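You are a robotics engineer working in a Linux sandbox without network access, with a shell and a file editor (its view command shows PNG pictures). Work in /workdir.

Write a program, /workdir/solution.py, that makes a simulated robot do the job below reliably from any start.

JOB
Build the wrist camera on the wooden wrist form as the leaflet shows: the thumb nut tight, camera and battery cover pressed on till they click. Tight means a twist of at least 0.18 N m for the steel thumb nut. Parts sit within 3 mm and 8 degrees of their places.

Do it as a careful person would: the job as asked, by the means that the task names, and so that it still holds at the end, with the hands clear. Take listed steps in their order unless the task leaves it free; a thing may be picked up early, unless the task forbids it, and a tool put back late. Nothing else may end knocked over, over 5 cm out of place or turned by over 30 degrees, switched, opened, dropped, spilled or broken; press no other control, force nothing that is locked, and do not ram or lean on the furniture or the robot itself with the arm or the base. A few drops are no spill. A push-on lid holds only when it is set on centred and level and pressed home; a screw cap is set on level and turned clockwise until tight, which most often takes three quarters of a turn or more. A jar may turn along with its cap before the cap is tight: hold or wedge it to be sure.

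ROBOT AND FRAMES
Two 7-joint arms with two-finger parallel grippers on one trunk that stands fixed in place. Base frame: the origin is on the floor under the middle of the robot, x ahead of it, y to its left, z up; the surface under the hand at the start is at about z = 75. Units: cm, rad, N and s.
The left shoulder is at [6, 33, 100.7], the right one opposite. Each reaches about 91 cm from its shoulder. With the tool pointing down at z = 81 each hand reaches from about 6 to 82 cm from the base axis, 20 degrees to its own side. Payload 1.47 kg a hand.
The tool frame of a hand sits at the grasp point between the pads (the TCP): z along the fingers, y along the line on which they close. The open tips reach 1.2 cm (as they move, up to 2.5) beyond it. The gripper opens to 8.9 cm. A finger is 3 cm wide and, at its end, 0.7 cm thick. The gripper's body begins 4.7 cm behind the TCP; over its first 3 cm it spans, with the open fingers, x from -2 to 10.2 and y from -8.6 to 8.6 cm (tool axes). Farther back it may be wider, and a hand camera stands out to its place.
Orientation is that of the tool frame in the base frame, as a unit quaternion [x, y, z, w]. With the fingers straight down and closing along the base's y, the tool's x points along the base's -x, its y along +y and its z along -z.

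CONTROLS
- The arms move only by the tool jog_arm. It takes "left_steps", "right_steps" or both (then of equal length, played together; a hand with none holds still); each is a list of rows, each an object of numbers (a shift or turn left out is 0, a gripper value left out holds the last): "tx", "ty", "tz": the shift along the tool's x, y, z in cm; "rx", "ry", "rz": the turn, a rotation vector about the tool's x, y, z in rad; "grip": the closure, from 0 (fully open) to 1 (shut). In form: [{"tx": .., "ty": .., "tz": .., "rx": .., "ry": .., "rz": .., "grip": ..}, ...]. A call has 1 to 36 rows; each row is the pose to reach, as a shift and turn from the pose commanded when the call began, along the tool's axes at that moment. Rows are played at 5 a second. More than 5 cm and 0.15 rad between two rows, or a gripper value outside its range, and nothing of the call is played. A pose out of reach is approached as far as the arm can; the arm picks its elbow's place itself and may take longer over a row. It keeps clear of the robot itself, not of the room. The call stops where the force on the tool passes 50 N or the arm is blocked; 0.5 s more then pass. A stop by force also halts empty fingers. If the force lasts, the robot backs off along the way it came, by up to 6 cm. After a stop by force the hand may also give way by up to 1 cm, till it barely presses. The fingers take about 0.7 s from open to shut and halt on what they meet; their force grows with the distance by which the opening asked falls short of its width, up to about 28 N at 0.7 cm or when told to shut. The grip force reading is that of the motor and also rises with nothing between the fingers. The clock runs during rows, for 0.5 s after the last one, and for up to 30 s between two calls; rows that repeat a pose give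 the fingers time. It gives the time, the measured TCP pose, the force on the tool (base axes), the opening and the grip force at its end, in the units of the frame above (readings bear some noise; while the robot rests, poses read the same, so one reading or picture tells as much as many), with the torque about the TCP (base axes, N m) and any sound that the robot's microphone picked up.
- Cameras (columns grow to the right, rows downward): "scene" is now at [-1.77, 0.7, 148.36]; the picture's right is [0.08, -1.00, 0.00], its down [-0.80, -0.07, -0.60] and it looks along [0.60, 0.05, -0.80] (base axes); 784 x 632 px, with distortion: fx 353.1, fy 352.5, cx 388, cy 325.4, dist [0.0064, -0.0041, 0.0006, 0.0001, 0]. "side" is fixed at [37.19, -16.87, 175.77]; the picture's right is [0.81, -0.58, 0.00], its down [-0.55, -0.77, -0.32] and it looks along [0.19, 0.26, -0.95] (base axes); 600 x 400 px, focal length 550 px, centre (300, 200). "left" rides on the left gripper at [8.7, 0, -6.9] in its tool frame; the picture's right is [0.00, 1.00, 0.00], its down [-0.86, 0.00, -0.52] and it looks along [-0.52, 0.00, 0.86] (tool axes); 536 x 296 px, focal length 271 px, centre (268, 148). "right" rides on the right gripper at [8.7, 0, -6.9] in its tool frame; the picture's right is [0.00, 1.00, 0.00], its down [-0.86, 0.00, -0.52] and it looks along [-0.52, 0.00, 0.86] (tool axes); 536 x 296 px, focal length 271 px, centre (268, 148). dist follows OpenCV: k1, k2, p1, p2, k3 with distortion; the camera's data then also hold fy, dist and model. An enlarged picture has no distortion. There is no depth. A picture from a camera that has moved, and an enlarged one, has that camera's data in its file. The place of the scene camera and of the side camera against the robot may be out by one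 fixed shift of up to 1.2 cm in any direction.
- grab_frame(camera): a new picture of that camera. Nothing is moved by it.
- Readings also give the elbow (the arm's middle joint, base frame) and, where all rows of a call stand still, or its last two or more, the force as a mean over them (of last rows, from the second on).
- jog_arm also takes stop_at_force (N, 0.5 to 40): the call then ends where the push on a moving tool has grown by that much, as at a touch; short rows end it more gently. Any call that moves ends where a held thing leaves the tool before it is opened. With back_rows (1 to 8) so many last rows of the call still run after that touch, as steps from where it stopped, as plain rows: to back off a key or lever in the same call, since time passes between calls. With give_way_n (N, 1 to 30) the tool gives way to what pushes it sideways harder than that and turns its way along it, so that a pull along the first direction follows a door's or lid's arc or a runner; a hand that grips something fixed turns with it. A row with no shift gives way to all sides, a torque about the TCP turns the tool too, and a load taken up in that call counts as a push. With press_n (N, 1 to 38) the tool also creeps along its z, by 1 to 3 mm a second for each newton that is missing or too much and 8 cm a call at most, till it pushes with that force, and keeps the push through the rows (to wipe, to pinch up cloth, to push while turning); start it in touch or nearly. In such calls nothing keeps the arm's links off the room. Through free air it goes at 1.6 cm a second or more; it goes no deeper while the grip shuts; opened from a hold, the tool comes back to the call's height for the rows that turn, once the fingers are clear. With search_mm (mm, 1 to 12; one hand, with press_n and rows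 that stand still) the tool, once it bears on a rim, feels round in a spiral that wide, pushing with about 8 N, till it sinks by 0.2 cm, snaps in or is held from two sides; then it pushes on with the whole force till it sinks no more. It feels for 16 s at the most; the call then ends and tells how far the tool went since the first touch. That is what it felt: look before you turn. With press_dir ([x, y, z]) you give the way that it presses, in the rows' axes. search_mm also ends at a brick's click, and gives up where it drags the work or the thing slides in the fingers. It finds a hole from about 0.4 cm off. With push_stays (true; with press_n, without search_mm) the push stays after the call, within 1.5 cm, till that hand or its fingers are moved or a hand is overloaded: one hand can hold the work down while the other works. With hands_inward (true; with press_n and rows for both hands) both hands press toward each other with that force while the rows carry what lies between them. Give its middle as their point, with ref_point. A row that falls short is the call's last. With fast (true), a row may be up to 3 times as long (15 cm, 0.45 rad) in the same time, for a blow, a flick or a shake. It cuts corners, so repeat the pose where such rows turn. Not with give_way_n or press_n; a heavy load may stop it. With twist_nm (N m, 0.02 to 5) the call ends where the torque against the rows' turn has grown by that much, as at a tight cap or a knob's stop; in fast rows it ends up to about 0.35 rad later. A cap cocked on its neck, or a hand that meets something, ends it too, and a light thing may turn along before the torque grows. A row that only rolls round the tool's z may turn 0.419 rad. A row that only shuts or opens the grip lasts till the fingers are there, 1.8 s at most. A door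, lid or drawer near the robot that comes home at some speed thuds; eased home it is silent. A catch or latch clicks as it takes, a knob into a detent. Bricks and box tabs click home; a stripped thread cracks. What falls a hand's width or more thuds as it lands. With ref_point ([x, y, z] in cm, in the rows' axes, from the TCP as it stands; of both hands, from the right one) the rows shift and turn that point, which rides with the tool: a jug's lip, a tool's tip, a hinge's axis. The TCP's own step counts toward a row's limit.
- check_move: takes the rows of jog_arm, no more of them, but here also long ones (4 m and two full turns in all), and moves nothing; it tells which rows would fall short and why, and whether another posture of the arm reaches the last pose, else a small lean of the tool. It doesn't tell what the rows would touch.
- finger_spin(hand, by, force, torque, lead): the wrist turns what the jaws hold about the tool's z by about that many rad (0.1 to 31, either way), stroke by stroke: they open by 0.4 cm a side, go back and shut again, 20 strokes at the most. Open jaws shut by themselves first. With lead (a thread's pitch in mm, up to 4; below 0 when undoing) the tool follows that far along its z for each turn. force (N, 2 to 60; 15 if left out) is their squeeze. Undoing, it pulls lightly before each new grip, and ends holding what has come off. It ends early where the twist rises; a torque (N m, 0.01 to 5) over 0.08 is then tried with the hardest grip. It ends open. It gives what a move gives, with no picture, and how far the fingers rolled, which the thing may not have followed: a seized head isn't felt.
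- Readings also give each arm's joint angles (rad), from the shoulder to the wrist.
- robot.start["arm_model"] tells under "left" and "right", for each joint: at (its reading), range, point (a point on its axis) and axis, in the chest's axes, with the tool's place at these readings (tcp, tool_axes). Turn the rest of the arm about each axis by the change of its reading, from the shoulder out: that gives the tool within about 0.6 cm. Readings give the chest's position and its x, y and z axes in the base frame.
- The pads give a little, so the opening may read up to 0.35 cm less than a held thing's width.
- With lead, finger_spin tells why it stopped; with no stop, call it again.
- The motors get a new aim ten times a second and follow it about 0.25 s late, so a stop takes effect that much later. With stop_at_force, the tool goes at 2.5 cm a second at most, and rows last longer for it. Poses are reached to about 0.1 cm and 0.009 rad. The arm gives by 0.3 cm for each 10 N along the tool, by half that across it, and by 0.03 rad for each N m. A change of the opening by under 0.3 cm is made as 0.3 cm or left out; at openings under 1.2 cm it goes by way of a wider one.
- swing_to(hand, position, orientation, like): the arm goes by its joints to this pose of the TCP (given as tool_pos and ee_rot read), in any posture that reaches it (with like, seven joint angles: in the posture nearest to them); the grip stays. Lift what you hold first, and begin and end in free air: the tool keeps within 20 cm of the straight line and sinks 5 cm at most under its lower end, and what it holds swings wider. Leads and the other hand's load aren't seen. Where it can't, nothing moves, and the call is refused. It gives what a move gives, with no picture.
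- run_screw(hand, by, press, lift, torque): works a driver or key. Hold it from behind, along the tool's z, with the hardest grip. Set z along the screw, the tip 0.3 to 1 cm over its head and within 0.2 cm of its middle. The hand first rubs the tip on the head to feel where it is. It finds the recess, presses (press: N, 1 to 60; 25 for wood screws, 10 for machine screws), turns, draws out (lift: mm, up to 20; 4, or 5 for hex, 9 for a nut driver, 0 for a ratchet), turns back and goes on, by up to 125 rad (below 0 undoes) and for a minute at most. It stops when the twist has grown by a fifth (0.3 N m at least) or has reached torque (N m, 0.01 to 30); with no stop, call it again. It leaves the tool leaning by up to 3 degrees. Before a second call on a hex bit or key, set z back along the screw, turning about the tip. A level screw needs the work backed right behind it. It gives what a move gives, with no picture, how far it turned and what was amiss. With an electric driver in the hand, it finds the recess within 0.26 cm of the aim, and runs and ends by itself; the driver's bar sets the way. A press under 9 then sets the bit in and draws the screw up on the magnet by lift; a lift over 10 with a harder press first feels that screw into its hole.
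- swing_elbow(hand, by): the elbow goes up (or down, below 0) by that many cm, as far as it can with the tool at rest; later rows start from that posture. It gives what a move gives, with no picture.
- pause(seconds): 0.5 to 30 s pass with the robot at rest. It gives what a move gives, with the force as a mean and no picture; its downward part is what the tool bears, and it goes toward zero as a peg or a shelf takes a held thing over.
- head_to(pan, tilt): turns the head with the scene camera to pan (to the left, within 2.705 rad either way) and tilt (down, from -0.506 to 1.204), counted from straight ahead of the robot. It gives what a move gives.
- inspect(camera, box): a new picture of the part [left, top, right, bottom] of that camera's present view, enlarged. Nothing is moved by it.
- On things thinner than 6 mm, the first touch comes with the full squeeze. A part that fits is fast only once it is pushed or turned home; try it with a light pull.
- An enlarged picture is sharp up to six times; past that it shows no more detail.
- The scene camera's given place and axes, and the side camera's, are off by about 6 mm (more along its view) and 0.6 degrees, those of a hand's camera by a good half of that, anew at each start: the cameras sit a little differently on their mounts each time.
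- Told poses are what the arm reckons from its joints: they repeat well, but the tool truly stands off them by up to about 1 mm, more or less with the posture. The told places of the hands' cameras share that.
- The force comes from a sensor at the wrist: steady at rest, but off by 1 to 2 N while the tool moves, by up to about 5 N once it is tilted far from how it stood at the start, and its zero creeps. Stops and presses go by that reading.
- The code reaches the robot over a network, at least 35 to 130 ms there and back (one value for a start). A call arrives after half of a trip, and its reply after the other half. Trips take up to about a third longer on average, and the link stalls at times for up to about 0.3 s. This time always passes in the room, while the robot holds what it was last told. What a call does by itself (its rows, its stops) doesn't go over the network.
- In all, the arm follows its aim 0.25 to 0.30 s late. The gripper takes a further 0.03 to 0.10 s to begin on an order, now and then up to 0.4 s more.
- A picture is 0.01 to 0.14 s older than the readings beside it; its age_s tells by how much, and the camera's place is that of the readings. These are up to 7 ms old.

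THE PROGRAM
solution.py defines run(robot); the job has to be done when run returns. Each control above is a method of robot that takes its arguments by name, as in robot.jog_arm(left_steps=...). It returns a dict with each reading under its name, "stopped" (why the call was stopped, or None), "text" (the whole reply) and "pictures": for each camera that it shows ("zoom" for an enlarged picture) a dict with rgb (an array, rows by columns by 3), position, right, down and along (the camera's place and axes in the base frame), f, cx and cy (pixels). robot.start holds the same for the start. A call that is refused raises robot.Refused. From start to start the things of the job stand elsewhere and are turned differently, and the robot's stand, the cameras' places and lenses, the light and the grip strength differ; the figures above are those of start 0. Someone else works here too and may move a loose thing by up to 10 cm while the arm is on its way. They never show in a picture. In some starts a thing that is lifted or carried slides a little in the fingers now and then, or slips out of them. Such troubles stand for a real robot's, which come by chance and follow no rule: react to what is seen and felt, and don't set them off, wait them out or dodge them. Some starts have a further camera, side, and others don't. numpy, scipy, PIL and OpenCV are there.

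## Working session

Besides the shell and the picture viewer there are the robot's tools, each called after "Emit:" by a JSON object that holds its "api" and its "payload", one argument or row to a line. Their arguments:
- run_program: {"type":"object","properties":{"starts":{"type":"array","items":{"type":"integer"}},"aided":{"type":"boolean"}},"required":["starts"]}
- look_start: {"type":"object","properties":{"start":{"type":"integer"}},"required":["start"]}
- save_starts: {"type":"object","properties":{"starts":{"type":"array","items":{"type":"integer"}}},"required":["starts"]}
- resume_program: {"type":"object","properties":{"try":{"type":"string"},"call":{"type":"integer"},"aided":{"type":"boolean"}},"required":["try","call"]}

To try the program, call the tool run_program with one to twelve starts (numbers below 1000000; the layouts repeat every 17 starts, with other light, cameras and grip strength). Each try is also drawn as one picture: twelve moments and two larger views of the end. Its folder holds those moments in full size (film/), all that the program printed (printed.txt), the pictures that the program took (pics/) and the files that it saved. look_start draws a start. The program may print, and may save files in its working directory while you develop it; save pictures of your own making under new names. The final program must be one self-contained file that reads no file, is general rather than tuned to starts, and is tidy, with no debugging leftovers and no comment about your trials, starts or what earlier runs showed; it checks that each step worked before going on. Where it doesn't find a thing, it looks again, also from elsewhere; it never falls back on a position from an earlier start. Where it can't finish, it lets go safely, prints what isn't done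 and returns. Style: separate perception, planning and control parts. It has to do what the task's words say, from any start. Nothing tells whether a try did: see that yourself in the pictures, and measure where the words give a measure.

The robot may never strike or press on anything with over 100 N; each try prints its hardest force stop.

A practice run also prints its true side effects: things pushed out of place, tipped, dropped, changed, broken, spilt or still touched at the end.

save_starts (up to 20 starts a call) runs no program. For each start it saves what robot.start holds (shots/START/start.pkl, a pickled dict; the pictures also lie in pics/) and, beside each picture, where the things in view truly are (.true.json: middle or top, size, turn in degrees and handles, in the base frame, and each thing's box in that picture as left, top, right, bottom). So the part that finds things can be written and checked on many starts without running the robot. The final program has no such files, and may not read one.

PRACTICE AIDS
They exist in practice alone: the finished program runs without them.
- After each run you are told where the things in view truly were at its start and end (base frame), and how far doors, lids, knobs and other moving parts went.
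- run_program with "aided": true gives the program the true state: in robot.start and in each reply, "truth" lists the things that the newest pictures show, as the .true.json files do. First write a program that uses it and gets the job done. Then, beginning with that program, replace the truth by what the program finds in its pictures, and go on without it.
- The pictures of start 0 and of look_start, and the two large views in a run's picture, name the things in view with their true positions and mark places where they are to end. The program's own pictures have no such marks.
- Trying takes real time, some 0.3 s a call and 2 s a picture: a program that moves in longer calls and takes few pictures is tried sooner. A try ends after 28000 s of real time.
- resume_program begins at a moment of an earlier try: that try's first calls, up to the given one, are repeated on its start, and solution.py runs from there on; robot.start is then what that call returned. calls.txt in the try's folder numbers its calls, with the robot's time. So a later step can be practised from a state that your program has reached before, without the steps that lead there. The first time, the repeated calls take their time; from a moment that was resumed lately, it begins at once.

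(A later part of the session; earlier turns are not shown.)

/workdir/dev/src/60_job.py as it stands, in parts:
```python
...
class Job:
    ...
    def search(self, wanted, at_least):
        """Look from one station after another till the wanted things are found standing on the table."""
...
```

```bash
cd /workdir/dev; cat src/50_control.py; grep -n "def out_of_line" -A22 src/40_planning.py; grep -n "def round_stud" -A8 src/40_planning.py; for s in 59 60 61 62 63 64 65 66; do echo == $s; grep straighten ../runs/038_start$s/log.txt | cut -c1-110; done
```

```text
# ======================================================================================
# Control: one arm's moves, gripper and camera.
# ======================================================================================

class Arm:
    AXES = ("tx", "ty", "tz", "rx", "ry", "rz")

    def __init__(self, robot, hand):
        self.robot, self.hand = robot, hand
        self.kinematics = Kinematics(robot.start, hand)
        self.camera = Camera()
        self.offset = np.zeros(3)
        self.transfer = self.load = self.load_pose = None
        self.parked = self.clicked = False
        self.idle_twist = 0.0
        self.note(robot.start)

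    def note(self, reply):
        self.reply = reply
        rotation = Rotation.from_quat(reply[f"{self.hand}_ee_rot"]).as_matrix()
        self.pose = frame(rotation, reply[f"{self.hand}_tool_pos"] + self.offset)
        self.opening = reply[f"{self.hand}_width"]
        self.twist = reply[f"{self.hand}_ft_torque"][2]
        self.clicked |= any(sound in str(reply.get("heard")) for sound in ("snap", "click"))

    def call(self, control, **arguments):
        """Use one of the robot's controls. Returns why it stopped early, or None."""
        self.parked = False
        try:
            self.note(getattr(self.robot, control)(**arguments))
        except self.robot.Refused as refusal:
            raise NoWay(f"the robot refused a move ({refusal})") from refusal
        stopped = self.reply["stopped"]
        if self.load and (self.opening < 0.08 or "left the tool" in (stopped or "")):
            part, self.load = self.load, None
            raise Setback(f"the {part.name} slipped out of the fingers")
        return stopped

    def outline(self):
        """Points of the hand and of what it holds, in the tool frame."""
        points = hand_points(round(self.opening, 1))
        return np.r_[points, carry(self.load_pose, self.load.shape.points)] if self.load else points

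    def jog(self, poses, opening=None, per_call=20, **options):
        for first in range(0, len(poses), per_call):
            back = inverse(self.pose)
            rows = [dict(zip(self.AXES, untwist(back @ pose).tolist())) for pose in poses[first:first + per_call]]
            if opening is not None:
                rows[0]["grip"] = 1 - opening / OPENING
            stopped = self.call("jog_arm", **{f"{self.hand}_steps": rows}, **options)
            if stopped:
                return stopped
        return None

    def follow(self, poses, opening=None):
        """Go through the poses in free air, and come to rest at the last."""
        stopped = self.jog(poses + 2 * poses[-1:], opening)
        if poses and not stopped and 0.5 < apart(self.pose, poses[-1])[0] < 3:
            stopped = self.jog(between(self.pose, poses[-1], 0.0, 1.0) + 2 * poses[-1:])
        if stopped:
            raise Setback(f"the {self.hand} arm was {stopped}")
        if poses and np.any(apart(self.pose, poses[-1]) > (1.5, 0.1)):
            raise NoWay(f"the {self.hand} arm was not able to follow")

    def move(self, target, step=2.0):
        """Go straight to a pose close by, in rows of this length."""
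        self.follow(between(self.pose, target, 0.0, step, 0.1))

    def rise(self, height, step=1.0):
        self.move(self.kinematics.drawn_in(shift(*way_out(self.pose) * height) @ self.pose), step)

    def lower(self, target, step, force, up=UP):
        """Go down to the pose till the hand bears on something; tells whether it did. A small sideways error
        is mostly the arm's scatter, so only half of it is made up for."""
        way = up * ((target - self.pose)[:3, 3] @ up)
        aside = (self.pose - target)[:3, 3] + way
        start = frame(target[:3, :3], self.pose[:3, 3] - aside * (0.5 if np.linalg.norm(aside) < 0.12 else 1.0))
        poses = between(self.pose, start, 0.0, 1.0, 0.06)[:-1] + between(start, shift(*way) @ start, 0.0, step)
        return bool(self.jog(poses, stop_at_force=force))

    def press(self, force, seconds=2.4):
        """Push straight down, giving way to the sides, since the arm splays under the load."""
        self.call("jog_arm", **{f"{self.hand}_steps": [{"tz": 0.0}] * round(seconds * 5)}, press_n=force,
                  press_dir=(-self.pose[2, :3]).tolist(), give_way_n=2)

    def open_to(self, opening):
        self.jog([self.pose], opening)

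    def close(self):
        self.idle_twist = self.twist
        self.open_to(0.0)

    def swing(self, pose):
        """Go to the pose by the joints, and end with the elbow up."""
        posture = self.kinematics.posture(pose)
        if posture is None:
            raise NoWay(f"the {self.hand} arm does not reach that far")
        stopped = self.call("swing_to", hand=self.hand, position=pose[:3, 3].tolist(),
                            orientation=Rotation.from_matrix(pose[:3, :3]).as_quat().tolist(), like=posture.tolist())
        if stopped:
            raise Setback(f"the {self.hand} arm was {stopped}")

    def roll(self, target, **options):
        """Turn the upright tool about its own axis to the target; tells whether something stopped it."""
        turn = self.kinematics.turn_between(self.pose, target)
        return bool(self.jog(between(self.pose, target, turn, angle=0.31), per_call=9, **options))

    def wring(self, step, count, torque):
        """Roll on in small steps, clockwise if above 0, till the twist at rest has reached the torque."""
        for _ in range(count):
            self.call("jog_arm", **{f"{self.hand}_steps": [{"rz": step}]})
            if (self.twist - self.idle_twist - torque) * step > 0:
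                return True
        return False

    def spin_tight(self, torque):
        """Let the robot tighten what the fingers are round with its hardest grip; tells whether it did."""
        stopped = self.call("finger_spin", hand=self.hand, by=2.0, force=30, torque=torque)
        return "rose to the torque" in (stopped or "")

    def view(self, picture):
        """The picture as a view. The camera's told place gives the tool's pose more finely than its reading."""
        view = View(picture, self.camera, self.opening)
        self.offset = view.tool[:3, 3] - self.reply[f"{self.hand}_tool_pos"]
        self.pose = view.tool
        return view

    def look(self):
        return self.view(self.robot.grab_frame(camera=self.hand)["pictures"][self.hand])

    def zoom(self, points, margin):
        """An enlarged view of the points and of so many cm around them."""
        wide = self.robot.start["pictures"][self.hand]
        size = np.array(wide["rgb"].shape[1::-1])
        local = carry(inverse(self.pose @ CAMERA_MOUNT @ self.camera.correction), points)
        depths = local[:, 2:].clip(3)
        pixels = (wide["cx"], wide["cy"]) + wide["f"] * local[:, :2] / depths
        border = wide["f"] * margin / depths
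        low, high = (pixels - border).min(0).clip(0, size), (pixels + border).max(0).clip(0, size)
        half = np.clip(np.max((high - low) / size), 0.2, 1.0) * size / 2
        middle = np.clip((low + high) / 2, half, size - half)
        box = np.r_[middle - half, middle + half].round().astype(int).tolist()
        return self.view(self.robot.inspect(camera=self.hand, box=box)["pictures"]["zoom"])

    def look_at(self, thing, pose, margin=0.8):
        view = self.zoom(carry(pose, thing.shape.corners), margin)
        if self.load not in (None, thing):
            view.blockers.append((self.load.shape, view.tool @ self.load_pose))
        return view
140:    def out_of_line(self, pose):
141-        """The angle by which a part on the bracket's tray stands anticlockwise of the form's middle line."""
142-        x, y = (inverse(self.poses[FORM]) @ pose)[:2, 3]
143-        return np.arctan2(x, -y)
144-
145-    def round_stud(self, pose, angle):
146-        return turned_about(pose, self.poses[CUFF][:3, 3], angle * UP)
147-
148-    def outlying(self, points):
149-        """Whether any of the points is low above the table far to the side, where other work may stand."""
150-        return np.any((np.abs(points[:, 1] - self.poses[FORM][1, 3]) > 34) & (points[:, 2] < TABLE + 11))
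151-
152-    def clearance(self, points, *ignored):
153-        gaps = [self.table.leaflet_gap(points).min()]
154-        for shape, pose in self.others(*ignored):
155-            local = carry(inverse(pose), points)
156-            near = (np.abs(local - shape.middle) < shape.size / 2 + 3).all(1)
157-            if near.any():
158-                gaps.append(shape.gap(local[near]).min())
159-        return min(gaps)
160-
161-
162-@dataclass
145:    def round_stud(self, pose, angle):
146-        return turned_about(pose, self.poses[CUFF][:3, 3], angle * UP)
147-
148-    def outlying(self, points):
149-        """Whether any of the points is low above the table far to the side, where other work may stand."""
150-        return np.any((np.abs(points[:, 1] - self.poses[FORM][1, 3]) > 34) & (points[:, 2] < TABLE + 11))
151-
152-    def clearance(self, points, *ignored):
153-        gaps = [self.table.leaflet_gap(points).min()]
== 59
[ 451  742.3] straighten begins aside -0.53  truth c[62.6, 4.8, 83.5] yaw-94.0 tilt0 z[81.7, 85.2] nut  truth 
[ 453  746.7] straighten ends aside -0.16  truth c[63.0, 4.8, 83.5] yaw-91.0 tilt0 z[81.7, 85.2]
[ 571  963.2] straighten begins aside -0.49  truth c[63.1, 4.8, 85.7] yaw87.0 tilt0 z[84.9, 86.5] nut  truth c
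[ 573  967.6] straighten ends aside -0.19  truth c[63.3, 4.8, 85.7] yaw89.0 tilt0 z[84.9, 86.5]
== 60
[ 382  526.9] straighten begins aside 0.02  truth c[58.1, -5.2, 83.4] yaw-90.0 tilt0 z[81.7, 85.2] nut  truth 
[ 382  526.9] straighten ends aside 0.02  truth c[58.1, -5.2, 83.4] yaw-90.0 tilt0 z[81.7, 85.2]
[ 464  643.7] straighten begins aside -0.09  truth c[58.4, -5.2, 85.7] yaw-91.0 tilt0 z[84.9, 86.5] nut  truth
[ 465  644.7] straighten ends aside -0.08  truth c[58.4, -5.2, 85.7] yaw-90.0 tilt0 z[84.9, 86.5]
== 61
[ 455  709.6] straighten begins aside -0.12  truth c[58.1, -5.1, 83.5] yaw-91.0 tilt0 z[81.7, 85.2] nut  truth
[ 456  710.9] straighten ends aside -0.02  truth c[58.2, -5.2, 83.5] yaw-90.0 tilt0 z[81.7, 85.2]
[ 525  811.1] straighten begins aside 0.01  truth c[58.4, -5.3, 85.7] yaw-91.0 tilt0 z[84.9, 86.5] nut  truth 
[ 525  811.1] straighten ends aside 0.01  truth c[58.4, -5.3, 85.7] yaw-91.0 tilt0 z[84.9, 86.5]
== 62
[ 431  588.8] straighten begins aside 0.09  truth c[58.3, -5.3, 83.4] yaw-89.0 tilt0 z[81.7, 85.2] nut  truth 
[ 432  589.8] straighten ends aside 0.05  truth c[58.3, -5.3, 83.5] yaw-89.0 tilt0 z[81.7, 85.2]
[ 501  689.5] straighten begins aside 0.13  truth c[58.6, -5.2, 85.7] yaw90.0 tilt0 z[84.9, 86.5] nut  truth c
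[ 503  691.8] straighten ends aside 0.06  truth c[58.5, -5.2, 85.7] yaw89.0 tilt0 z[84.9, 86.5]
== 63
[ 385  556.7] straighten begins aside -0.18  truth c[57.8, -10.2, 83.4] yaw-92.0 tilt0 z[81.7, 85.2] nut  trut
[ 386  558.1] straighten ends aside -0.03  truth c[58.0, -10.2, 83.4] yaw-91.0 tilt0 z[81.7, 85.2]
[ 457  671.2] straighten begins aside -0.35  truth c[58.2, -10.2, 85.7] yaw88.0 tilt0 z[84.9, 86.5] nut  truth
[ 458  673.4] straighten ends aside -0.08  truth c[58.4, -10.2, 85.7] yaw89.0 tilt0 z[84.9, 86.5]
== 64
[ 397  618.6] straighten begins aside -0.27  truth c[57.9, 4.8, 83.4] yaw-91.0 tilt0 z[81.7, 85.2] nut  truth 
[ 398  620.4] straighten ends aside -0.07  truth c[58.1, 4.8, 83.5] yaw-90.0 tilt0 z[81.7, 85.2]
[ 515  818.4] straighten begins aside -0.28  truth c[58.3, 4.7, 85.7] yaw89.0 tilt0 z[84.9, 86.5] nut  truth c
[ 516  820.2] straighten ends aside -0.04  truth c[58.5, 4.8, 85.7] yaw90.0 tilt0 z[84.9, 86.5]
== 65
[ 453  701.4] straighten begins aside -0.04  truth c[57.8, -5.2, 83.4] yaw-92.0 tilt0 z[81.7, 85.2] nut  truth
[ 453  701.4] straighten ends aside -0.04  truth c[57.8, -5.2, 83.4] yaw-92.0 tilt0 z[81.7, 85.2]
[ 521  806.4] straighten begins aside -0.23  truth c[58.2, -5.2, 85.7] yaw88.0 tilt0 z[84.9, 86.5] nut  truth 
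[ 522  808.0] straighten ends aside -0.06  truth c[58.4, -5.2, 85.7] yaw89.0 tilt0 z[84.9, 86.5]
== 66
[ 485  826.5] straighten begins aside 0.08  truth c[58.1, -5.2, 83.4] yaw-91.0 tilt0 z[81.7, 85.2] nut  truth 
[ 485  826.5] straighten ends aside 0.08  truth c[58.1, -5.2, 83.4] yaw-91.0 tilt0 z[81.7, 85.2]
[ 555  927.0] straighten begins aside 0.01  truth c[58.4, -5.2, 85.7] yaw-91.0 tilt0 z[84.9, 86.5] nut  truth 
[ 555  927.0] straighten ends aside 0.01  truth c[58.4, -5.2, 85.7] yaw-91.0 tilt0 z[84.9, 86.5]
```

```bash
cd /workdir/dev; cat src/10_geometry.py | head -40
```

```text
"""Build the wrist camera on the wooden wrist form.

Parts of this file: geometry, shapes of the things, perception, planning, control, the job.
Lengths are in cm and angles in rad; a pose is a 4x4 matrix in the base frame unless named otherwise.
"""
from dataclasses import dataclass
from functools import cached_property, lru_cache
from itertools import islice, product, takewhile

import cv2
import numpy as np
from scipy.optimize import least_squares
from scipy.spatial import ConvexHull
from scipy.spatial.transform import Rotation

# ======================================================================================
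# Geometry
# ======================================================================================

TABLE = 75.0
HANDS = ("left", "right")
UP = np.array([0.0, 0.0, 1.0])


def frame(rotation=None, position=(0, 0, 0)):
    pose = np.eye(4)
    if rotation is not None:
        pose[:3, :3] = rotation
    pose[:3, 3] = position
    return pose


def shift(x=0.0, y=0.0, z=0.0):
    return frame(None, (x, y, z))


def twist(vector):
    """The pose with this shift and rotation vector."""
    return frame(Rotation.from_rotvec(vector[3:]).as_matrix(), vector[:3])
```

```bash
cd /workdir/dev; sed -n 428,448p ../runs/038_start59/log.txt | cut -c1-330; echo ...; sed -n 552,580p ../runs/038_start59/log.txt | cut -c1-330; tail -3 ../runs/038_start59/log.txt | cut -c1-900
```

```text
[ 441  723.8]    jog_arm right 20 {} -> [48.14, -2.49, 81.02] w 4.02 F [0.4, 0.8, -0.3] M [-0.11, 0.07, -0.01] q [ 0.23  0.41  0.42  2.03 -0.26  0.74 -0.41] [] 
[ 442  728.1]    jog_arm right 19 {} -> [51.36, -0.84, 80.95] w 4.02 F [0.3, 0.8, -0.3] M [-0.12, 0.04, 0.0] q [-0.02  0.61  0.72  1.85 -0.52  0.87 -2.17] [] 
[ 443  728.1] held ov86 camera body (51.37,-0.85,76.94 yaw-91.2 tilt0.2) sup 0.78 slid [-0.     0.001  0.031  0.     0.002 -0.001]   truth c[51.1, -0.8, 78.7] yaw-91.0 tilt0 z[76.9, 80.5]
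[ 444  731.3]    jog_arm right 11 {} -> [62.99, 4.82, 88.29] w 4.02 F [0.4, 1.0, -0.2] M [-0.14, 0.06, 0.0] q [ 0.25  0.95  0.65  1.01 -0.52  1.32 -2.28] [] 
[ 445  731.3] held ov87 camera body (63.04,4.81,84.27 yaw-93.4 tilt0.3) sup 0.81 slid [-0.    -0.001  0.005  0.     0.002  0.001]   truth c[62.7, 4.8, 86.0] yaw-94.0 tilt0 z[84.2, 87.8]
[ 446  732.9]    jog_arm right 4 {'stop_at_force': 5} -> [62.95, 4.79, 87.49] w 4.02 F [0.2, 0.9, -0.3] M [-0.12, 0.04, 0.0] q [ 0.26  0.96  0.64  1.   -0.53  1.33 -2.28] [] 
[ 447  732.9] held ov88 camera body (62.97,4.79,83.47 yaw-93.4 tilt0.5) sup 0.80 slid [-0.     0.001  0.005 -0.     0.001 -0.   ]   truth c[62.7, 4.8, 85.2] yaw-94.0 tilt0 z[83.5, 87.0]
[ 448  737.3]    jog_arm right 18 {'stop_at_force': 5} -> [63.0, 4.78, 85.8] w 4.02 F [0.5, 1.2, 1.0] M [-0.11, 0.06, 0.0] q [ 0.25  0.97  0.63  1.04 -0.54  1.27 -2.26] ["stopped in row 18 (right hand): the force on the tool changed by as much as was asked; the commanded pose now lies on the row's line, as far along as the tool 
[ 449  737.3] held ov89 camera body (63.05,4.76,81.84 yaw-93.2 tilt0.2) sup 0.80 slid [-0.    -0.    -0.021  0.    -0.001 -0.002]   truth c[62.7, 4.8, 83.6] yaw-94.0 tilt0 z[81.8, 85.3]
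[ 449  737.3] insert height 0.23  truth c[62.7, 4.8, 83.6] yaw-94.0 tilt0 z[81.8, 85.3]
[ 450  740.5]    jog_arm right 12 {'press_n': 25, 'press_dir': [0.0070579110739276245, -0.0029126886419887266, 0.9999708506432307], 'give_way_n': 2} -> [63.06, 4.84, 85.68] w 4.02 F [-1.5, -0.5, 23.6] M [-0.06, -0.06, 0.05] q [ 0.25  0.97  0.63  1.04 -0.54  1.27 -2.26] ['heard: snap'] 
[ 451  742.3]    jog_arm right 6 {'press_n': 2, 'press_dir': [0.011868843287309932, -0.004355905448878056, 0.9999200751293786], 'give_way_n': 2} -> [62.9, 4.75, 85.67] w 4.02 F [1.5, 2.8, 3.1] M [-0.1, -0.23, -0.02] q [ 0.25  0.96  0.63  1.06 -0.53  1.26 -2.26] [] 
[ 451  742.3] straighten begins aside -0.53  truth c[62.6, 4.8, 83.5] yaw-94.0 tilt0 z[81.7, 85.2] nut  truth c[63.4, 11.9, 85.6] yaw77.0 tilt0 z[84.9, 86.4]
[ 452  745.1]    jog_arm right 11 {'stop_at_force': 7} -> [63.22, 4.76, 85.69] w 4.02 F [-0.8, 4.2, 3.9] M [-0.18, -0.01, -0.9] q [ 0.25  0.97  0.64  1.03 -0.54  1.27 -2.31] [] 
[ 453  746.7]    jog_arm right 5 {'stop_at_force': 7} -> [63.32, 4.76, 85.67] w 4.1 F [-6.1, 2.1, 5.2] M [-0.17, 0.06, -1.21] q [ 0.26  0.99  0.64  1.   -0.54  1.3  -2.34] [] 
[ 453  746.7] straighten ends aside -0.16  truth c[63.0, 4.8, 83.5] yaw-91.0 tilt0 z[81.7, 85.2]
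[ 454  748.6]    jog_arm right 1 {} -> [63.27, 4.77, 85.67] w 5.23 F [0.3, 1.1, 0.5] M [-0.15, 0.03, 0.0] q [ 0.26  0.99  0.63  1.   -0.54  1.3  -2.33] ["right hand out of reach, approached as far as the arm can: row 1 (row 1: the arm can't take that pose from this posture; short by 0.0 cm and 0.052 rad)"] 
[ 455  750.4]    jog_arm right 6 {} -> [63.54, 4.54, 88.24] w 5.23 F [0.3, 1.0, 0.5] M [-0.13, 0.04, -0.01] q [ 0.27  0.98  0.64  0.94 -0.52  1.36 -2.35] [] 
[ 456  751.8]    jog_arm right 4 {} -> [62.87, 0.87, 91.59] w 8.89 F [0.3, 0.9, 0.6] M [-0.11, 0.05, 0.0] q [ 0.16  0.84  0.66  1.11 -0.48  1.35 -2.33] [] 
[ 458  753.2]    jog_arm right 4 {} -> [62.01, 7.86, 91.57] w 8.89 F [0.2, 0.9, 0.5] M [-0.11, 0.03, -0.01] q [ 0.38  1.    0.62  0.79 -0.52  1.46 -2.28] [] 
[ 459  753.2] assembly ov[90, 91] (63.54,11.99,74.96 yaw0.2 tilt0.0) 0.72 cuff [-0.002 -0.037] 90.3 s0.77/0.3 | bracket [-0.053  0.002] -91.7 s0.75/0.6 | block [-0.048 -0.004] 88.6 s0.84/0.7 | nut [-0.012 -0.003] 89.0 s0.65/1.0 | body [-0.269 -7.198] -92.1 s0.76/1.4
...
[ 561  946.8] low way 5 rows 7.5 of 18.8
[ 562  948.8]    jog_arm right 7 {} -> [64.58, -6.33, 79.81] w 4.02 F [-0.1, 1.6, 0.4] M [-0.23, -0.03, 0.0] q [ 0.37  0.78  0.07  1.4  -0.07  0.96 -2.48] [] 
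[ 563  948.8] held ov123 battery cover (64.63,-6.33,76.97 yaw-101.3 tilt0.1) sup 0.93 slid [-0.    -0.     0.01   0.     0.001 -0.001]   truth c[64.6, -6.3, 77.8] yaw78.0 tilt0 z[77.0, 78.6]
[ 564  952.0]    jog_arm right 12 {} -> [63.23, 4.76, 90.16] w 4.02 F [-0.2, 1.6, 0.2] M [-0.23, -0.03, 0.0] q [ 0.52  0.88  0.12  0.94 -0.1   1.33 -2.48] [] 
[ 565  952.0] held ov124 battery cover (63.29,4.75,87.34 yaw-91.9 tilt0.1) sup 0.92 slid [-0.    -0.     0.004  0.     0.001 -0.   ]   truth c[63.3, 4.8, 88.2] yaw88.0 tilt0 z[87.4, 89.0]
[ 566  953.6]    jog_arm right 4 {'stop_at_force': 5} -> [63.26, 4.78, 89.43] w 4.02 F [0.0, 1.4, 0.5] M [-0.2, 0.0, 0.01] q [ 0.52  0.88  0.12  0.95 -0.1   1.31 -2.48] [] 
[ 567  953.6] held ov125 battery cover (63.33,4.77,86.58 yaw-91.9 tilt0.1) sup 0.92 slid [-0.     0.    -0.001  0.     0.001 -0.001]   truth c[63.3, 4.8, 87.4] yaw88.0 tilt0 z[86.6, 88.2]
[ 568  958.3]    jog_arm right 18 {'stop_at_force': 5} -> [63.25, 4.79, 87.81] w 4.02 F [-0.3, 1.5, 1.2] M [-0.22, -0.02, 0.0] q [ 0.52  0.89  0.13  0.98 -0.1   1.27 -2.48] ["stopped in row 18 (right hand): the force on the tool changed by as much as was asked; the commanded pose now lies on the row's line, as far along as the t
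[ 569  958.3] held ov126 battery cover (63.29,4.79,85.01 yaw-91.9 tilt0.1) sup 0.93 slid [ 0.    -0.    -0.009 -0.    -0.001  0.001]   truth c[63.3, 4.8, 85.8] yaw88.0 tilt0 z[85.0, 86.6]
[ 569  958.3] insert height 0.17  truth c[63.3, 4.8, 85.8] yaw88.0 tilt0 z[85.0, 86.6]
[ 570  961.4]    jog_arm right 12 {'press_n': 25, 'press_dir': [0.0017156414609587672, 0.0012859966697276576, 0.9999977013908296], 'give_way_n': 2} -> [63.2, 4.78, 87.69] w 4.02 F [-1.2, 0.6, 24.4] M [-0.23, 0.01, 0.01] q [ 0.52  0.88  0.13  1.01 -0.11  1.25 -2.47] ['heard: snap'] 
[ 571  963.2]    jog_arm right 6 {'press_n': 2, 'press_dir': [0.007997280924485674, -0.00014395105664074214, 0.9999680108763022], 'give_way_n': 2} -> [63.02, 4.73, 87.71] w 4.02 F [1.8, 4.4, 2.8] M [-0.23, -0.14, -0.3] q [ 0.51  0.86  0.13  1.04 -0.11  1.24 -2.46] [] 
[ 571  963.2] straighten begins aside -0.49  truth c[63.1, 4.8, 85.7] yaw87.0 tilt0 z[84.9, 86.5] nut  truth c[63.4, 11.9, 85.7] yaw78.0 tilt0 z[84.9, 86.4]
[ 572  966.0]    jog_arm right 10 {'stop_at_force': 7} -> [63.31, 4.74, 87.7] w 4.06 F [-3.8, 3.1, 4.5] M [-0.11, 0.03, -1.15] q [ 0.51  0.88  0.14  1.   -0.11  1.26 -2.5 ] [] 
[ 573  967.6]    jog_arm right 5 {'stop_at_force': 7} -> [63.35, 4.77, 87.67] w 4.1 F [-4.9, 2.8, 3.5] M [-0.14, 0.08, -1.37] q [ 0.51  0.9   0.14  0.98 -0.11  1.28 -2.52] [] 
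[ 573  967.6] straighten ends aside -0.19  truth c[63.3, 4.8, 85.7] yaw89.0 tilt0 z[84.9, 86.5]
[ 574  968.6]    jog_arm right 1 {} -> [63.61, 4.53, 87.41] w 5.15 F [0.0, 1.5, 0.4] M [-0.22, -0.02, 0.0] q [ 0.5   0.89  0.15  1.   -0.12  1.26 -2.57] [] 
[ 575  970.2]    jog_arm right 5 {} -> [63.66, 4.56, 89.48] w 5.15 F [0.0, 1.7, 0.4] M [-0.23, -0.01, -0.01] q [ 0.5   0.89  0.15  0.94 -0.12  1.31 -2.57] [] 
[ 576  971.4]    jog_arm right 3 {} -> [63.09, 0.73, 91.65] w 8.89 F [0.0, 1.6, 0.3] M [-0.22, 0.0, 0.0] q [ 0.45  0.75  0.14  1.11 -0.11  1.29 -2.52] [] 
[ 578  972.9]    jog_arm right 4 {} -> [62.2, 7.96, 91.67] w 8.89 F [0.0, 1.4, 0.3] M [-0.2, 0.0, 0.0] q [ 0.57  0.97  0.15  0.73 -0.13  1.45 -2.43] [] 
[ 579  972.9] assembly ov[127, 128] (63.53,11.97,74.96 yaw0.3 tilt0.0) 0.80 cuff [-0.003 -0.006] 91.0 s0.85/0.2 | bracket [-0.053  0.012] -91.9 s0.79/0.3 | block [-0.054  0.009] 88.6 s0.88/0.6 | nut [-0.017  0.01 ] 89.1 s0.66/0.6 | body [-0.286 -7.19 ] -92.2 s0.72/0.5 | battery [-0.222 -7.223] -92.4 s0.00/0.0 | cover [-0.263 -7.
[ 579  972.9] fit[inspect] ov129 battery cover (63.29,4.80,84.83 yaw-91.8 tilt0.4) sup 0.87 seen 1.22 moved [-0.007 -0.006 -0.002 -0.005  0.006  0.001]  truth c[63.2, 4.8, 85.7] yaw88.0 tilt0 z[84.9, 86.5]
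[ 579  972.9] misfit cover [0.023 0.008]
[ 580  977.1]    jog_arm right 6 {} -> [51.24, -0.09, 101.98] w 8.89 F [-0.3, 1.5, 0.5] M [-0.22, -0.05, 0.0] q [ 0.46  0.29  0.21  1.53 -0.06  1.33 -2.44] [] 
[ 581  979.1]    swing_to right  {} -> [29.96, -38.04, 104.91] w 8.89 F [0.1, 1.5, 0.2] M [-0.21, 0.01, 0.01] q [-0.2  -0.82 -0.    2.47 -0.    1.5  -2.05] [] 
[ 581  979.1] end real 698 cuff truth c[63.5, 12.0, 81.6] yaw91.0 tilt0 z[77.2, 86.0] | bracket truth c[63.3, 8.2, 82.0] yaw-92.0 tilt0 z[81.2, 82.9] | block truth c[63.5, 12.0, 83.3] yaw88.0 tilt0 z[81.7, 84.9] | nut truth c[63.5, 12.0, 85.6] yaw78.0 tilt0 z[84.9, 86.4] | body truth c[62.9, 4.8, 83.4] yaw-92.0 tilt0 z[81.7, 85.
[ 580  977.1]    jog_arm right 6 {} -> [51.24, -0.09, 101.98] w 8.89 F [-0.3, 1.5, 0.5] M [-0.22, -0.05, 0.0] q [ 0.46  0.29  0.21  1.53 -0.06  1.33 -2.44] [] 
[ 581  979.1]    swing_to right  {} -> [29.96, -38.04, 104.91] w 8.89 F [0.1, 1.5, 0.2] M [-0.21, 0.01, 0.01] q [-0.2  -0.82 -0.    2.47 -0.    1.5  -2.05] [] 
[ 581  979.1] end real 698 cuff truth c[63.5, 12.0, 81.6] yaw91.0 tilt0 z[77.2, 86.0] | bracket truth c[63.3, 8.2, 82.0] yaw-92.0 tilt0 z[81.2, 82.9] | block truth c[63.5, 12.0, 83.3] yaw88.0 tilt0 z[81.7, 84.9] | nut truth c[63.5, 12.0, 85.6] yaw78.0 tilt0 z[84.9, 86.4] | body truth c[62.9, 4.8, 83.4] yaw-92.0 tilt0 z[81.7, 85.2] | battery truth c[63.3, 4.8, 84.6] yaw-92.0 tilt0 z[83.3, 86.0] | cover truth c[63.2, 4.8, 85.7] yaw88.0 tilt0 z[84.9, 86.5]
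```

```bash
cd /workdir/dev; cat trace.py | head -150; cat build.sh; cat sm.sh
```

```text
# ---------------- dev trace ----------------
import time as _time, pickle as _pickle, traceback as _tb
np.set_printoptions(precision=3,suppress=True,linewidth=200)
_LOG=open('log.txt','w'); _T0=_time.time(); _TRUTH={}; _IMS=[]; _STATE={'t':0,'n':0}
def _log(*a):
    _LOG.write(f"[{_STATE['n']:4d} {_STATE['t']:6.1f}] "+' '.join(str(x) for x in a)+'\n'); _LOG.flush()
_TN={'marker block':MARKER,'camera battery':BATTERY,'battery cover':COVER,'steel thumb nut':NUT,'wrist cuff':CUFF,'camera bracket':BRACKET,'camera body':BODY}
def _ps(T): return f"({T[0,3]:.2f},{T[1,3]:.2f},{T[2,3]:.2f} yaw{np.degrees(heading(T)):.1f} tilt{np.degrees(tilt(T)):.1f})"
def _tr(th):
    t=_TRUTH.get(th)
    return '' if t is None else f" truth c{t['centre']} yaw{t['yaw']} tilt{t['tilt']} z{t['foot_top_z']}"
def _ov(view,items,label,others=()):
    im=view.rgb.copy()
    for k,(sh,T) in enumerate(items):
        _,px,_,_=visible_edges(view,sh,T,others)
        for u in px: cv2.circle(im,(int(round(u[0]*4)),int(round(u[1]*4))),2,[(0,255,0),(255,0,255),(0,255,255)][k%3],-1,shift=2)
    cv2.putText(im,f"{_STATE['n']} {label}",(4,14),0,.45,(255,255,0),1)
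    cv2.imwrite(f"ov_{len(_IMS):03d}.jpg",im[...,::-1],[1,90]); _IMS.append(label)
    return len(_IMS)-1
class _Robot:
    def __init__(s,r): s._r=r; s.start=r.start; s.Refused=r.Refused
    def __getattr__(s,name):
        f=getattr(s._r,name)
        def g(**k):
            r=f(**k); _STATE['n']+=1; _STATE['t']=r.get('t',_STATE['t'])
            for t in r.get('truth') or []:
                if t['name'] in _TN: _TRUTH[_TN[t['name']]]=t
            if name not in('grab_frame','inspect'):
                h=k.get('hand') or ('left' if 'left_steps' in k else 'right')
                rows=k.get(h+'_steps'); opts={a:b for a,b in k.items() if not a.endswith('steps') and a not in('hand','like','position','orientation')}
                extra=[l for l in r['text'].split('\n') if l and not l.startswith(('t:','left_','right_','chest','head ','left joints','right joints'))]
                if opts or extra or r['stopped'] or VERBOSE:
                    _log('  ',name,h,len(rows) if rows else '',opts,'->',r[h+'_tool_pos'],'w',r[h+'_width'],'F',r[h+'_force'],'M',r[h+'_ft_torque'],'q',np.round(r[h+'_joint angles'],2) if VERBOSE else '',extra,'STOP' if r['stopped'] else '')
            return r
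        return g
VERBOSE=True
def _wrap(cls,name,after=None,before=None):
    f=getattr(cls,name)
    def g(self,*a,**k):
        if before: before(self,*a,**k)
        try: r=f(self,*a,**k)
        except Exception as e:
            if not hasattr(e,'_l'): e._l=1; _log('SETBACK in',name,e if isinstance(e,Setback) else _tb.format_exc())
            raise
        if after: after(self,r,*a,**k)
        return r
    setattr(cls,name,g)
_wrap(Job,'search',lambda s,r,w,*a,**k:[_log('found',t.name,_ps(s.scene.poses[t]) if t in s.scene.poses else None,_tr(t)) for t in w],lambda s,w,*a,**k:_log('search',[t.name for t in w],f'real {_time.time()-_T0:.0f}'))
_wrap(Job,'sight',lambda s,r,arm,w,S:_log('sightings',[(t.name.split()[-1],round(float(a),2),p[:2,3].round().tolist()) for a,t,p in S if a>.45],len(S)))
_wrap(Job,'grasp',None,lambda s,arm,t:_log('PICK',t.part.name,t.hand,t.part.grips.index(t.grip),'seat' if t.onto_seat else 'relay',_ps(t.target),'lean',_lean(s.scene.poses[t.part]@t.grasp),'>',_lean(t.target@t.grasp),'uv',carry(inverse(t.grasp),t.grip.point)[::2]*(1,-1)+(0,tip_depth(t.grip.width)),f'real {_time.time()-_T0:.0f}'))
_wrap(Job,'locate',lambda s,r,arm,p:_log('locate',p.name,_ps(s.scene.poses[p]),_tr(p)))
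_wrap(Job,'insert',lambda s,r,arm,t:_log('insert height',round(s.scene.poses[t.part][2,3]-s.scene.seat(t.part)[2,3],2),_tr(t.part)))
_wrap(Job,'advance'); _wrap(Job,'let_go'); _wrap(Job,'calibrate_camera')
_wrap(Job,'find',lambda s,r,p:_log('FOUND',p.name,_ps(s.scene.poses[p]),'seated' if p in s.scene.fitted else '',carry(s.scene.poses[p],p.shape.middle),_tr(p)),lambda s,p:_log('find',p.name,s.scene.last_places.get(p),f'real {_time.time()-_T0:.0f}'))
_wrap(Job,'set_down',lambda s,r,arm,t:_log('set down',t.part.name,_ps(s.scene.poses[t.part]) if t.part in s.scene.poses else None,_tr(t.part)))
_wrap(Planner,'low_way',lambda s,r,h,a,b,p:_log('low way',len(r),'rows',round(float(np.linalg.norm((r[-1]-a)[:2,3])),1) if r else 0,'of',round(float(np.linalg.norm((b-a)[:2,3])),1)))
def _lean(T): return f"{np.degrees(np.arctan2(T[2,0],-T[2,2])):.0f}"

_sa=sits_at
def sits_at(part,pose,place,distance):
    q=part.like(place,pose); _log('misfit',part.name.split()[-1],np.round([np.linalg.norm(carry(pose,part.shape.middle)-carry(q,part.shape.middle)),apart(pose,q)[1]],3)); return _sa(part,pose,place,distance)
_pd=pin_down
def pin_down(part,place,views,known):
    others=[(t.shape,p) for t,p in known.items()]; r=_pd(part,place,views,known); i=[_ov(v,[(part.shape,r.pose)],f'pin {part.name} {r.support:.2f}',others) for v in views]
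    _log(f'pin ov{i}',part.name,'at',place,_ps(r.pose),f'sup {r.support:.2f} seen {r.seen:.2f}',_tr(part))
    _dump('pin',views,name=part.name,place=place,pose=r.pose,others=[(_nm(sh),T) for sh,T in others]); return r
_DUMP=[]
def _vd(v): return dict(rgb=cv2.imencode('.png',v.rgb)[1],f=v.focal,c=v.centre,told=v.told,corr=v.camera.correction,tc=v.camera.table_colour,op=v._op,load=[(_nm(sh),T) for sh,T in v.blockers[1:]])
_vi=View.__init__
def _vinit(s,p,c,o): _vi(s,p,c,o); s._op=o
View.__init__=_vinit
def _nm(shape): return next((t.name for t in (FORM,*PARTS) if t.shape is shape),'?')
def _dump(kind,views,**k):
    with open('dump.pkl','ab') as f: _pickle.dump(dict(kind=kind,n=_STATE['n'],views=[_vd(v) for v in views],truth={t.name:v for t,v in _TRUTH.items()},**k),f)
_fit=fit_pose
def fit_pose(shape,guess,views,others=(),*a,**k):
    r=_fit(shape,guess,views,others,*a,**k)
    import sys
    who=sys._getframe(1).f_code.co_name
    if who not in('pin_down','best','recognise','fit_held','fit_assembly','fit_together','<listcomp>','<genexpr>'):
        th=next((t for t in (FORM,*PARTS) if t.shape is shape),None); nm=th.name if th else '?'
        i=_ov(views[-1],[(shape,r.pose)],f'{who} {nm} {r.support:.2f}',others)
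        _log(f'fit[{who}] ov{i}',nm,_ps(r.pose),f'sup {r.support:.2f} seen {r.seen:.2f} moved',untwist(inverse(guess)@r.pose),_tr(th))
        _dump(who,views,name=nm,pose=r.pose,others=[(_nm(sh),T) for sh,T in others])
    return r
_fh=fit_held
def fit_held(shape,guess,view,*a,**k):
    r=_fh(shape,guess,view,*a,**k); th=next(t for t in PARTS if t.shape is shape)
    i=_ov(view,[(shape,r.pose)],f'held {th.name} {r.support:.2f}'); b=inverse(view.tool)
    d=np.r_[carry(b@r.pose,shape.middle)-carry(b@guess,shape.middle),untwist(b@r.pose@inverse(b@guess))[3:]]
    _log(f'held ov{i}',th.name,_ps(r.pose),f'sup {r.support:.2f} slid',d,'SLID' if np.abs(d*[1,1,1,3,3,3]).max()>.12 else '',_tr(th))
    _dump('held',[view],name=th.name,guess=guess,pose=r.pose); return r
_fa=fit_assembly
def fit_assembly(poses,views,others):
    r,sup=_fa(poses,views,others); allp=[(t.shape,f.pose) for t,f in r.items()]
    i=[_ov(v,allp,'assembly',allp+list(others)) for v in views]; F=inverse(r[FORM].pose)
    _log(f'assembly ov{i}',_ps(r[FORM].pose),f'{sup:.2f}',' | '.join(f"{t.name.split()[-1]} {(F@f.pose)[:2,3]} {np.degrees(heading(F@f.pose)):.1f} s{f.support:.2f}/{f.seen:.1f}" for t,f in r.items() if t is not FORM))
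    _dump('assembly',views,poses={t.name:f.pose for t,f in r.items()},guess={t.name:p for t,p in poses.items()},others=[(_nm(sh),T) for sh,T in others]); return r,sup
_cal=calibrate
def calibrate(camera,shape,pose,views):
    r=_cal(camera,shape,pose,views)
    _dump('cal',views,pose=r.pose)
    _log('calibrate',_ps(r.pose),f'sup {r.support:.2f}',untwist(camera.correction)); return r
_run=run
def run(robot):
    try: _run(_Robot(robot))
    except Exception: _log(_tb.format_exc()); print('CRASH',_tb.format_exc()[-200:])
    _log('end',f'real {_time.time()-_T0:.0f}',' | '.join(t.name.split()[-1]+_tr(t) for t in PARTS))
_ptr=Planner.transfer
def _transfer(s,part):
    poses={t.name:p for t,p in s.scene.poses.items()}
    try: return _ptr(s,part)
    except Setback:
        T=s.scene.table; _dump('noplan',[],name=part.name,poses=poses,fitted=[t.name for t in s.scene.fitted],bare=T.bare,paper=T.paper,feet=T.leaflet_feet,tried=s.tried); raise
Planner.transfer=_transfer

_wrap(Job,'straighten',lambda s,r,arm,h:_log('straighten ends','aside',round(7.2*s.scene.out_of_line(arm.pose@h),2),_tr(arm.transfer.part)),lambda s,arm,h:_log('straighten begins aside',round(7.2*s.scene.out_of_line(arm.pose@h),2),_tr(arm.transfer.part),'nut',_tr(NUT)))
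_wrap(Job,'screw_down',lambda s,r,arm:_log('screwed',_tr(NUT),_tr(BRACKET),_tr(CUFF)))
#!/bin/bash
# build.sh [dev]
cd /workdir/dev
python3 - "$@" <<'P'
import glob,sys
s='\n\n'.join(open(f).read().rstrip('\n')+'\n' for f in sorted(glob.glob('src/*.py')))
for extra in sys.argv[1:]: s+=open(extra+'.py').read()
open('/workdir/solution.py','w').write(s)
compile(s,'solution.py','exec')
P
#!/bin/bash
# sm.sh RUN... : compact summary
for r in "$@"; do echo "== $r"; grep -h "SETBACK\|end real\|Traceback\|FOUND\|set down\|DROPPED\|relay\|${X:-zzz}" ../runs/$r/log.txt | grep -v "dropped on purpose" | sed -E 's/ truth c.*yaw[-0-9.]+ (tilt[0-9.]+).*/ T:\1/; s/^\[ *([0-9]+) +[0-9.]+\]/\1/; s/held ov[0-9]+ //; s/\([^)]*\) sup/sup/; s/SETBACK in \w+/!!/; s/ real [0-9]+$//; s/(camera|wrist|thumb|battery) (b|c|n)/\2/g; s/  \[[-0-9. ]+\]//; s/\(([0-9]+)\.[0-9]+,(-?[0-9]+)\.[0-9]+,([0-9]+)\.[0-9]+ yaw[-0-9.]+ tilt([0-9]+)\.[0-9]\)/(\1,\2,\3 t\4)/; s/ out of the fingers//; s/ uv \[.*//; s/  T:tilt/ T/' | cut -c1-130 | paste -sd';' ; done
```

```bash
cd /workdir/dev; for s in 59 60 61 62 63 64 65 66; do echo == $s; grep -h "assembly ov\|screwed" ../runs/038_start$s/log.txt | python3 -c "
import sys,re
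out=[]
for l in sys.stdin:
    if 'screwed' in l: out.append('SCREWED'); continue
    c=re.search(r'cuff \[[^\]]*\] (-?[\d.]+)',l); b=re.search(r'bracket \[[^\]]*\] (-?[\d.]+)',l); k=re.search(r'block \[[^\]]*\] (-?[\d.]+)',l)
    f=lambda m:(float(m.group(1))%180-90) if m else None
    if b: out.append('c%.1f b%.1f'%(f(c),f(b))+(' k%.1f'%f(k) if k else ''))
print(' | '.join(out))
"; done
```

```text
== 59
c-0.3 b0.0 | c0.0 b0.0 | c-0.2 b0.0 k-0.6 | c-0.4 b-0.1 k-0.5 | SCREWED | c-1.0 b-0.8 k-2.6 | c-1.5 b-2.4 k-2.6 | c-1.9 b-3.4 k-3.2 | c0.3 b-1.7 k-1.4 | c0.2 b-1.8 k-1.5 | c0.2 b-2.0 k-1.6 | c0.6 b-1.8 k-1.6 | c0.7 b-1.8 k-1.6 | c1.0 b-1.9 k-1.4
== 60
c-0.5 b-0.1 | c0.1 b0.1 | c0.1 b-0.1 k-0.3 | c0.5 b0.0 k0.1 | SCREWED | c0.4 b-0.3 k0.0 | c0.6 b-0.2 k0.3 | c0.1 b0.0 k0.0 | c-0.1 b0.0 k0.2 | c-0.7 b-0.7 k-0.4 | c-0.6 b-0.5 k-0.7 | c-0.6 b-0.7 k-0.7 | c-0.4 b-0.5 k-0.4
== 61
c0.1 b0.4 | c0.4 b0.5 | c0.2 b0.6 k0.2 | c0.2 b0.5 k0.3 | SCREWED | c0.3 b-0.2 k0.0 | c-0.3 b-0.8 k-0.5 | c-0.3 b-0.7 k-0.4 | c0.1 b-0.2 k-0.1 | c0.2 b0.0 k0.0 | c0.1 b-0.3 k-0.1 | c0.3 b-0.1 k-0.2 | c0.1 b-0.1 k-0.3
== 62
c-0.3 b-0.2 | c-0.1 b0.1 | c-0.1 b-0.5 k-0.2 | c0.3 b0.0 k-0.1 | c0.2 b-0.1 k-0.2 | SCREWED | c0.1 b0.8 k-0.2 | c-0.3 b0.9 k-0.1 | c-1.2 b0.5 k-0.3 | c-0.8 b1.0 k-0.1 | c-1.2 b0.8 k-0.3 | c-1.6 b0.3 k-0.7 | c-1.6 b0.4 k-0.7
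== 63
c-0.2 b-0.3 | c-0.2 b-0.2 | c-0.3 b0.0 k-0.2 | c-0.3 b-0.1 k-0.2 | SCREWED | c-0.9 b-0.8 k-2.4 | c-1.0 b-1.2 k-3.2 | c-1.2 b-1.6 k-1.6 | c-1.5 b-1.7 k-1.7 | c-1.2 b-1.7 k-1.5 | c-0.9 b-1.3 k-1.2 | c-0.7 b-1.4 k-1.0
== 64
c-0.5 b-0.2 | c-0.4 b-0.2 | c-0.3 b0.2 k-0.1 | c0.2 b0.1 k-0.1 | SCREWED | c-0.5 b-1.9 k-1.8 | c-0.7 b-2.0 k-1.7 | c0.6 b-0.5 k-0.4 | c1.0 b-0.4 k0.0 | c1.0 b-0.3 k0.1 | c0.9 b-0.5 k0.0 | c0.9 b-0.5 k0.0 | c1.5 b0.1 k0.6
== 65
c-0.4 b-0.4 | c-0.2 b-0.3 | c0.0 b-0.2 | c0.0 b-0.2 | c0.2 b-0.1 k0.1 | c0.2 b-0.3 k-0.1 | SCREWED | c0.1 b-1.4 k-0.9 | c0.4 b-1.3 k-0.9 | c-0.4 b-1.8 k-1.5 | c-0.5 b-2.0 k-1.5 | c-0.7 b-2.3 k-1.8 | c-0.8 b-1.8 k-2.2 | c0.5 b-0.8 k-0.5
== 66
c-0.3 b-0.2 | c-0.1 b0.0 | c-0.1 b-0.2 k-0.3 | c-0.1 b0.2 k-0.3 | SCREWED | c-0.7 b-0.7 k-0.6 | c-0.7 b-0.6 k-0.5 | c-0.5 b-0.6 k-0.6 | c-0.8 b-0.5 k-0.4 | c-0.6 b-0.4 k-0.3 | c-0.8 b-0.4 k-0.4 | c-0.8 b-0.5 k-0.5 | c-1.0 b-0.5 k-0.5
```

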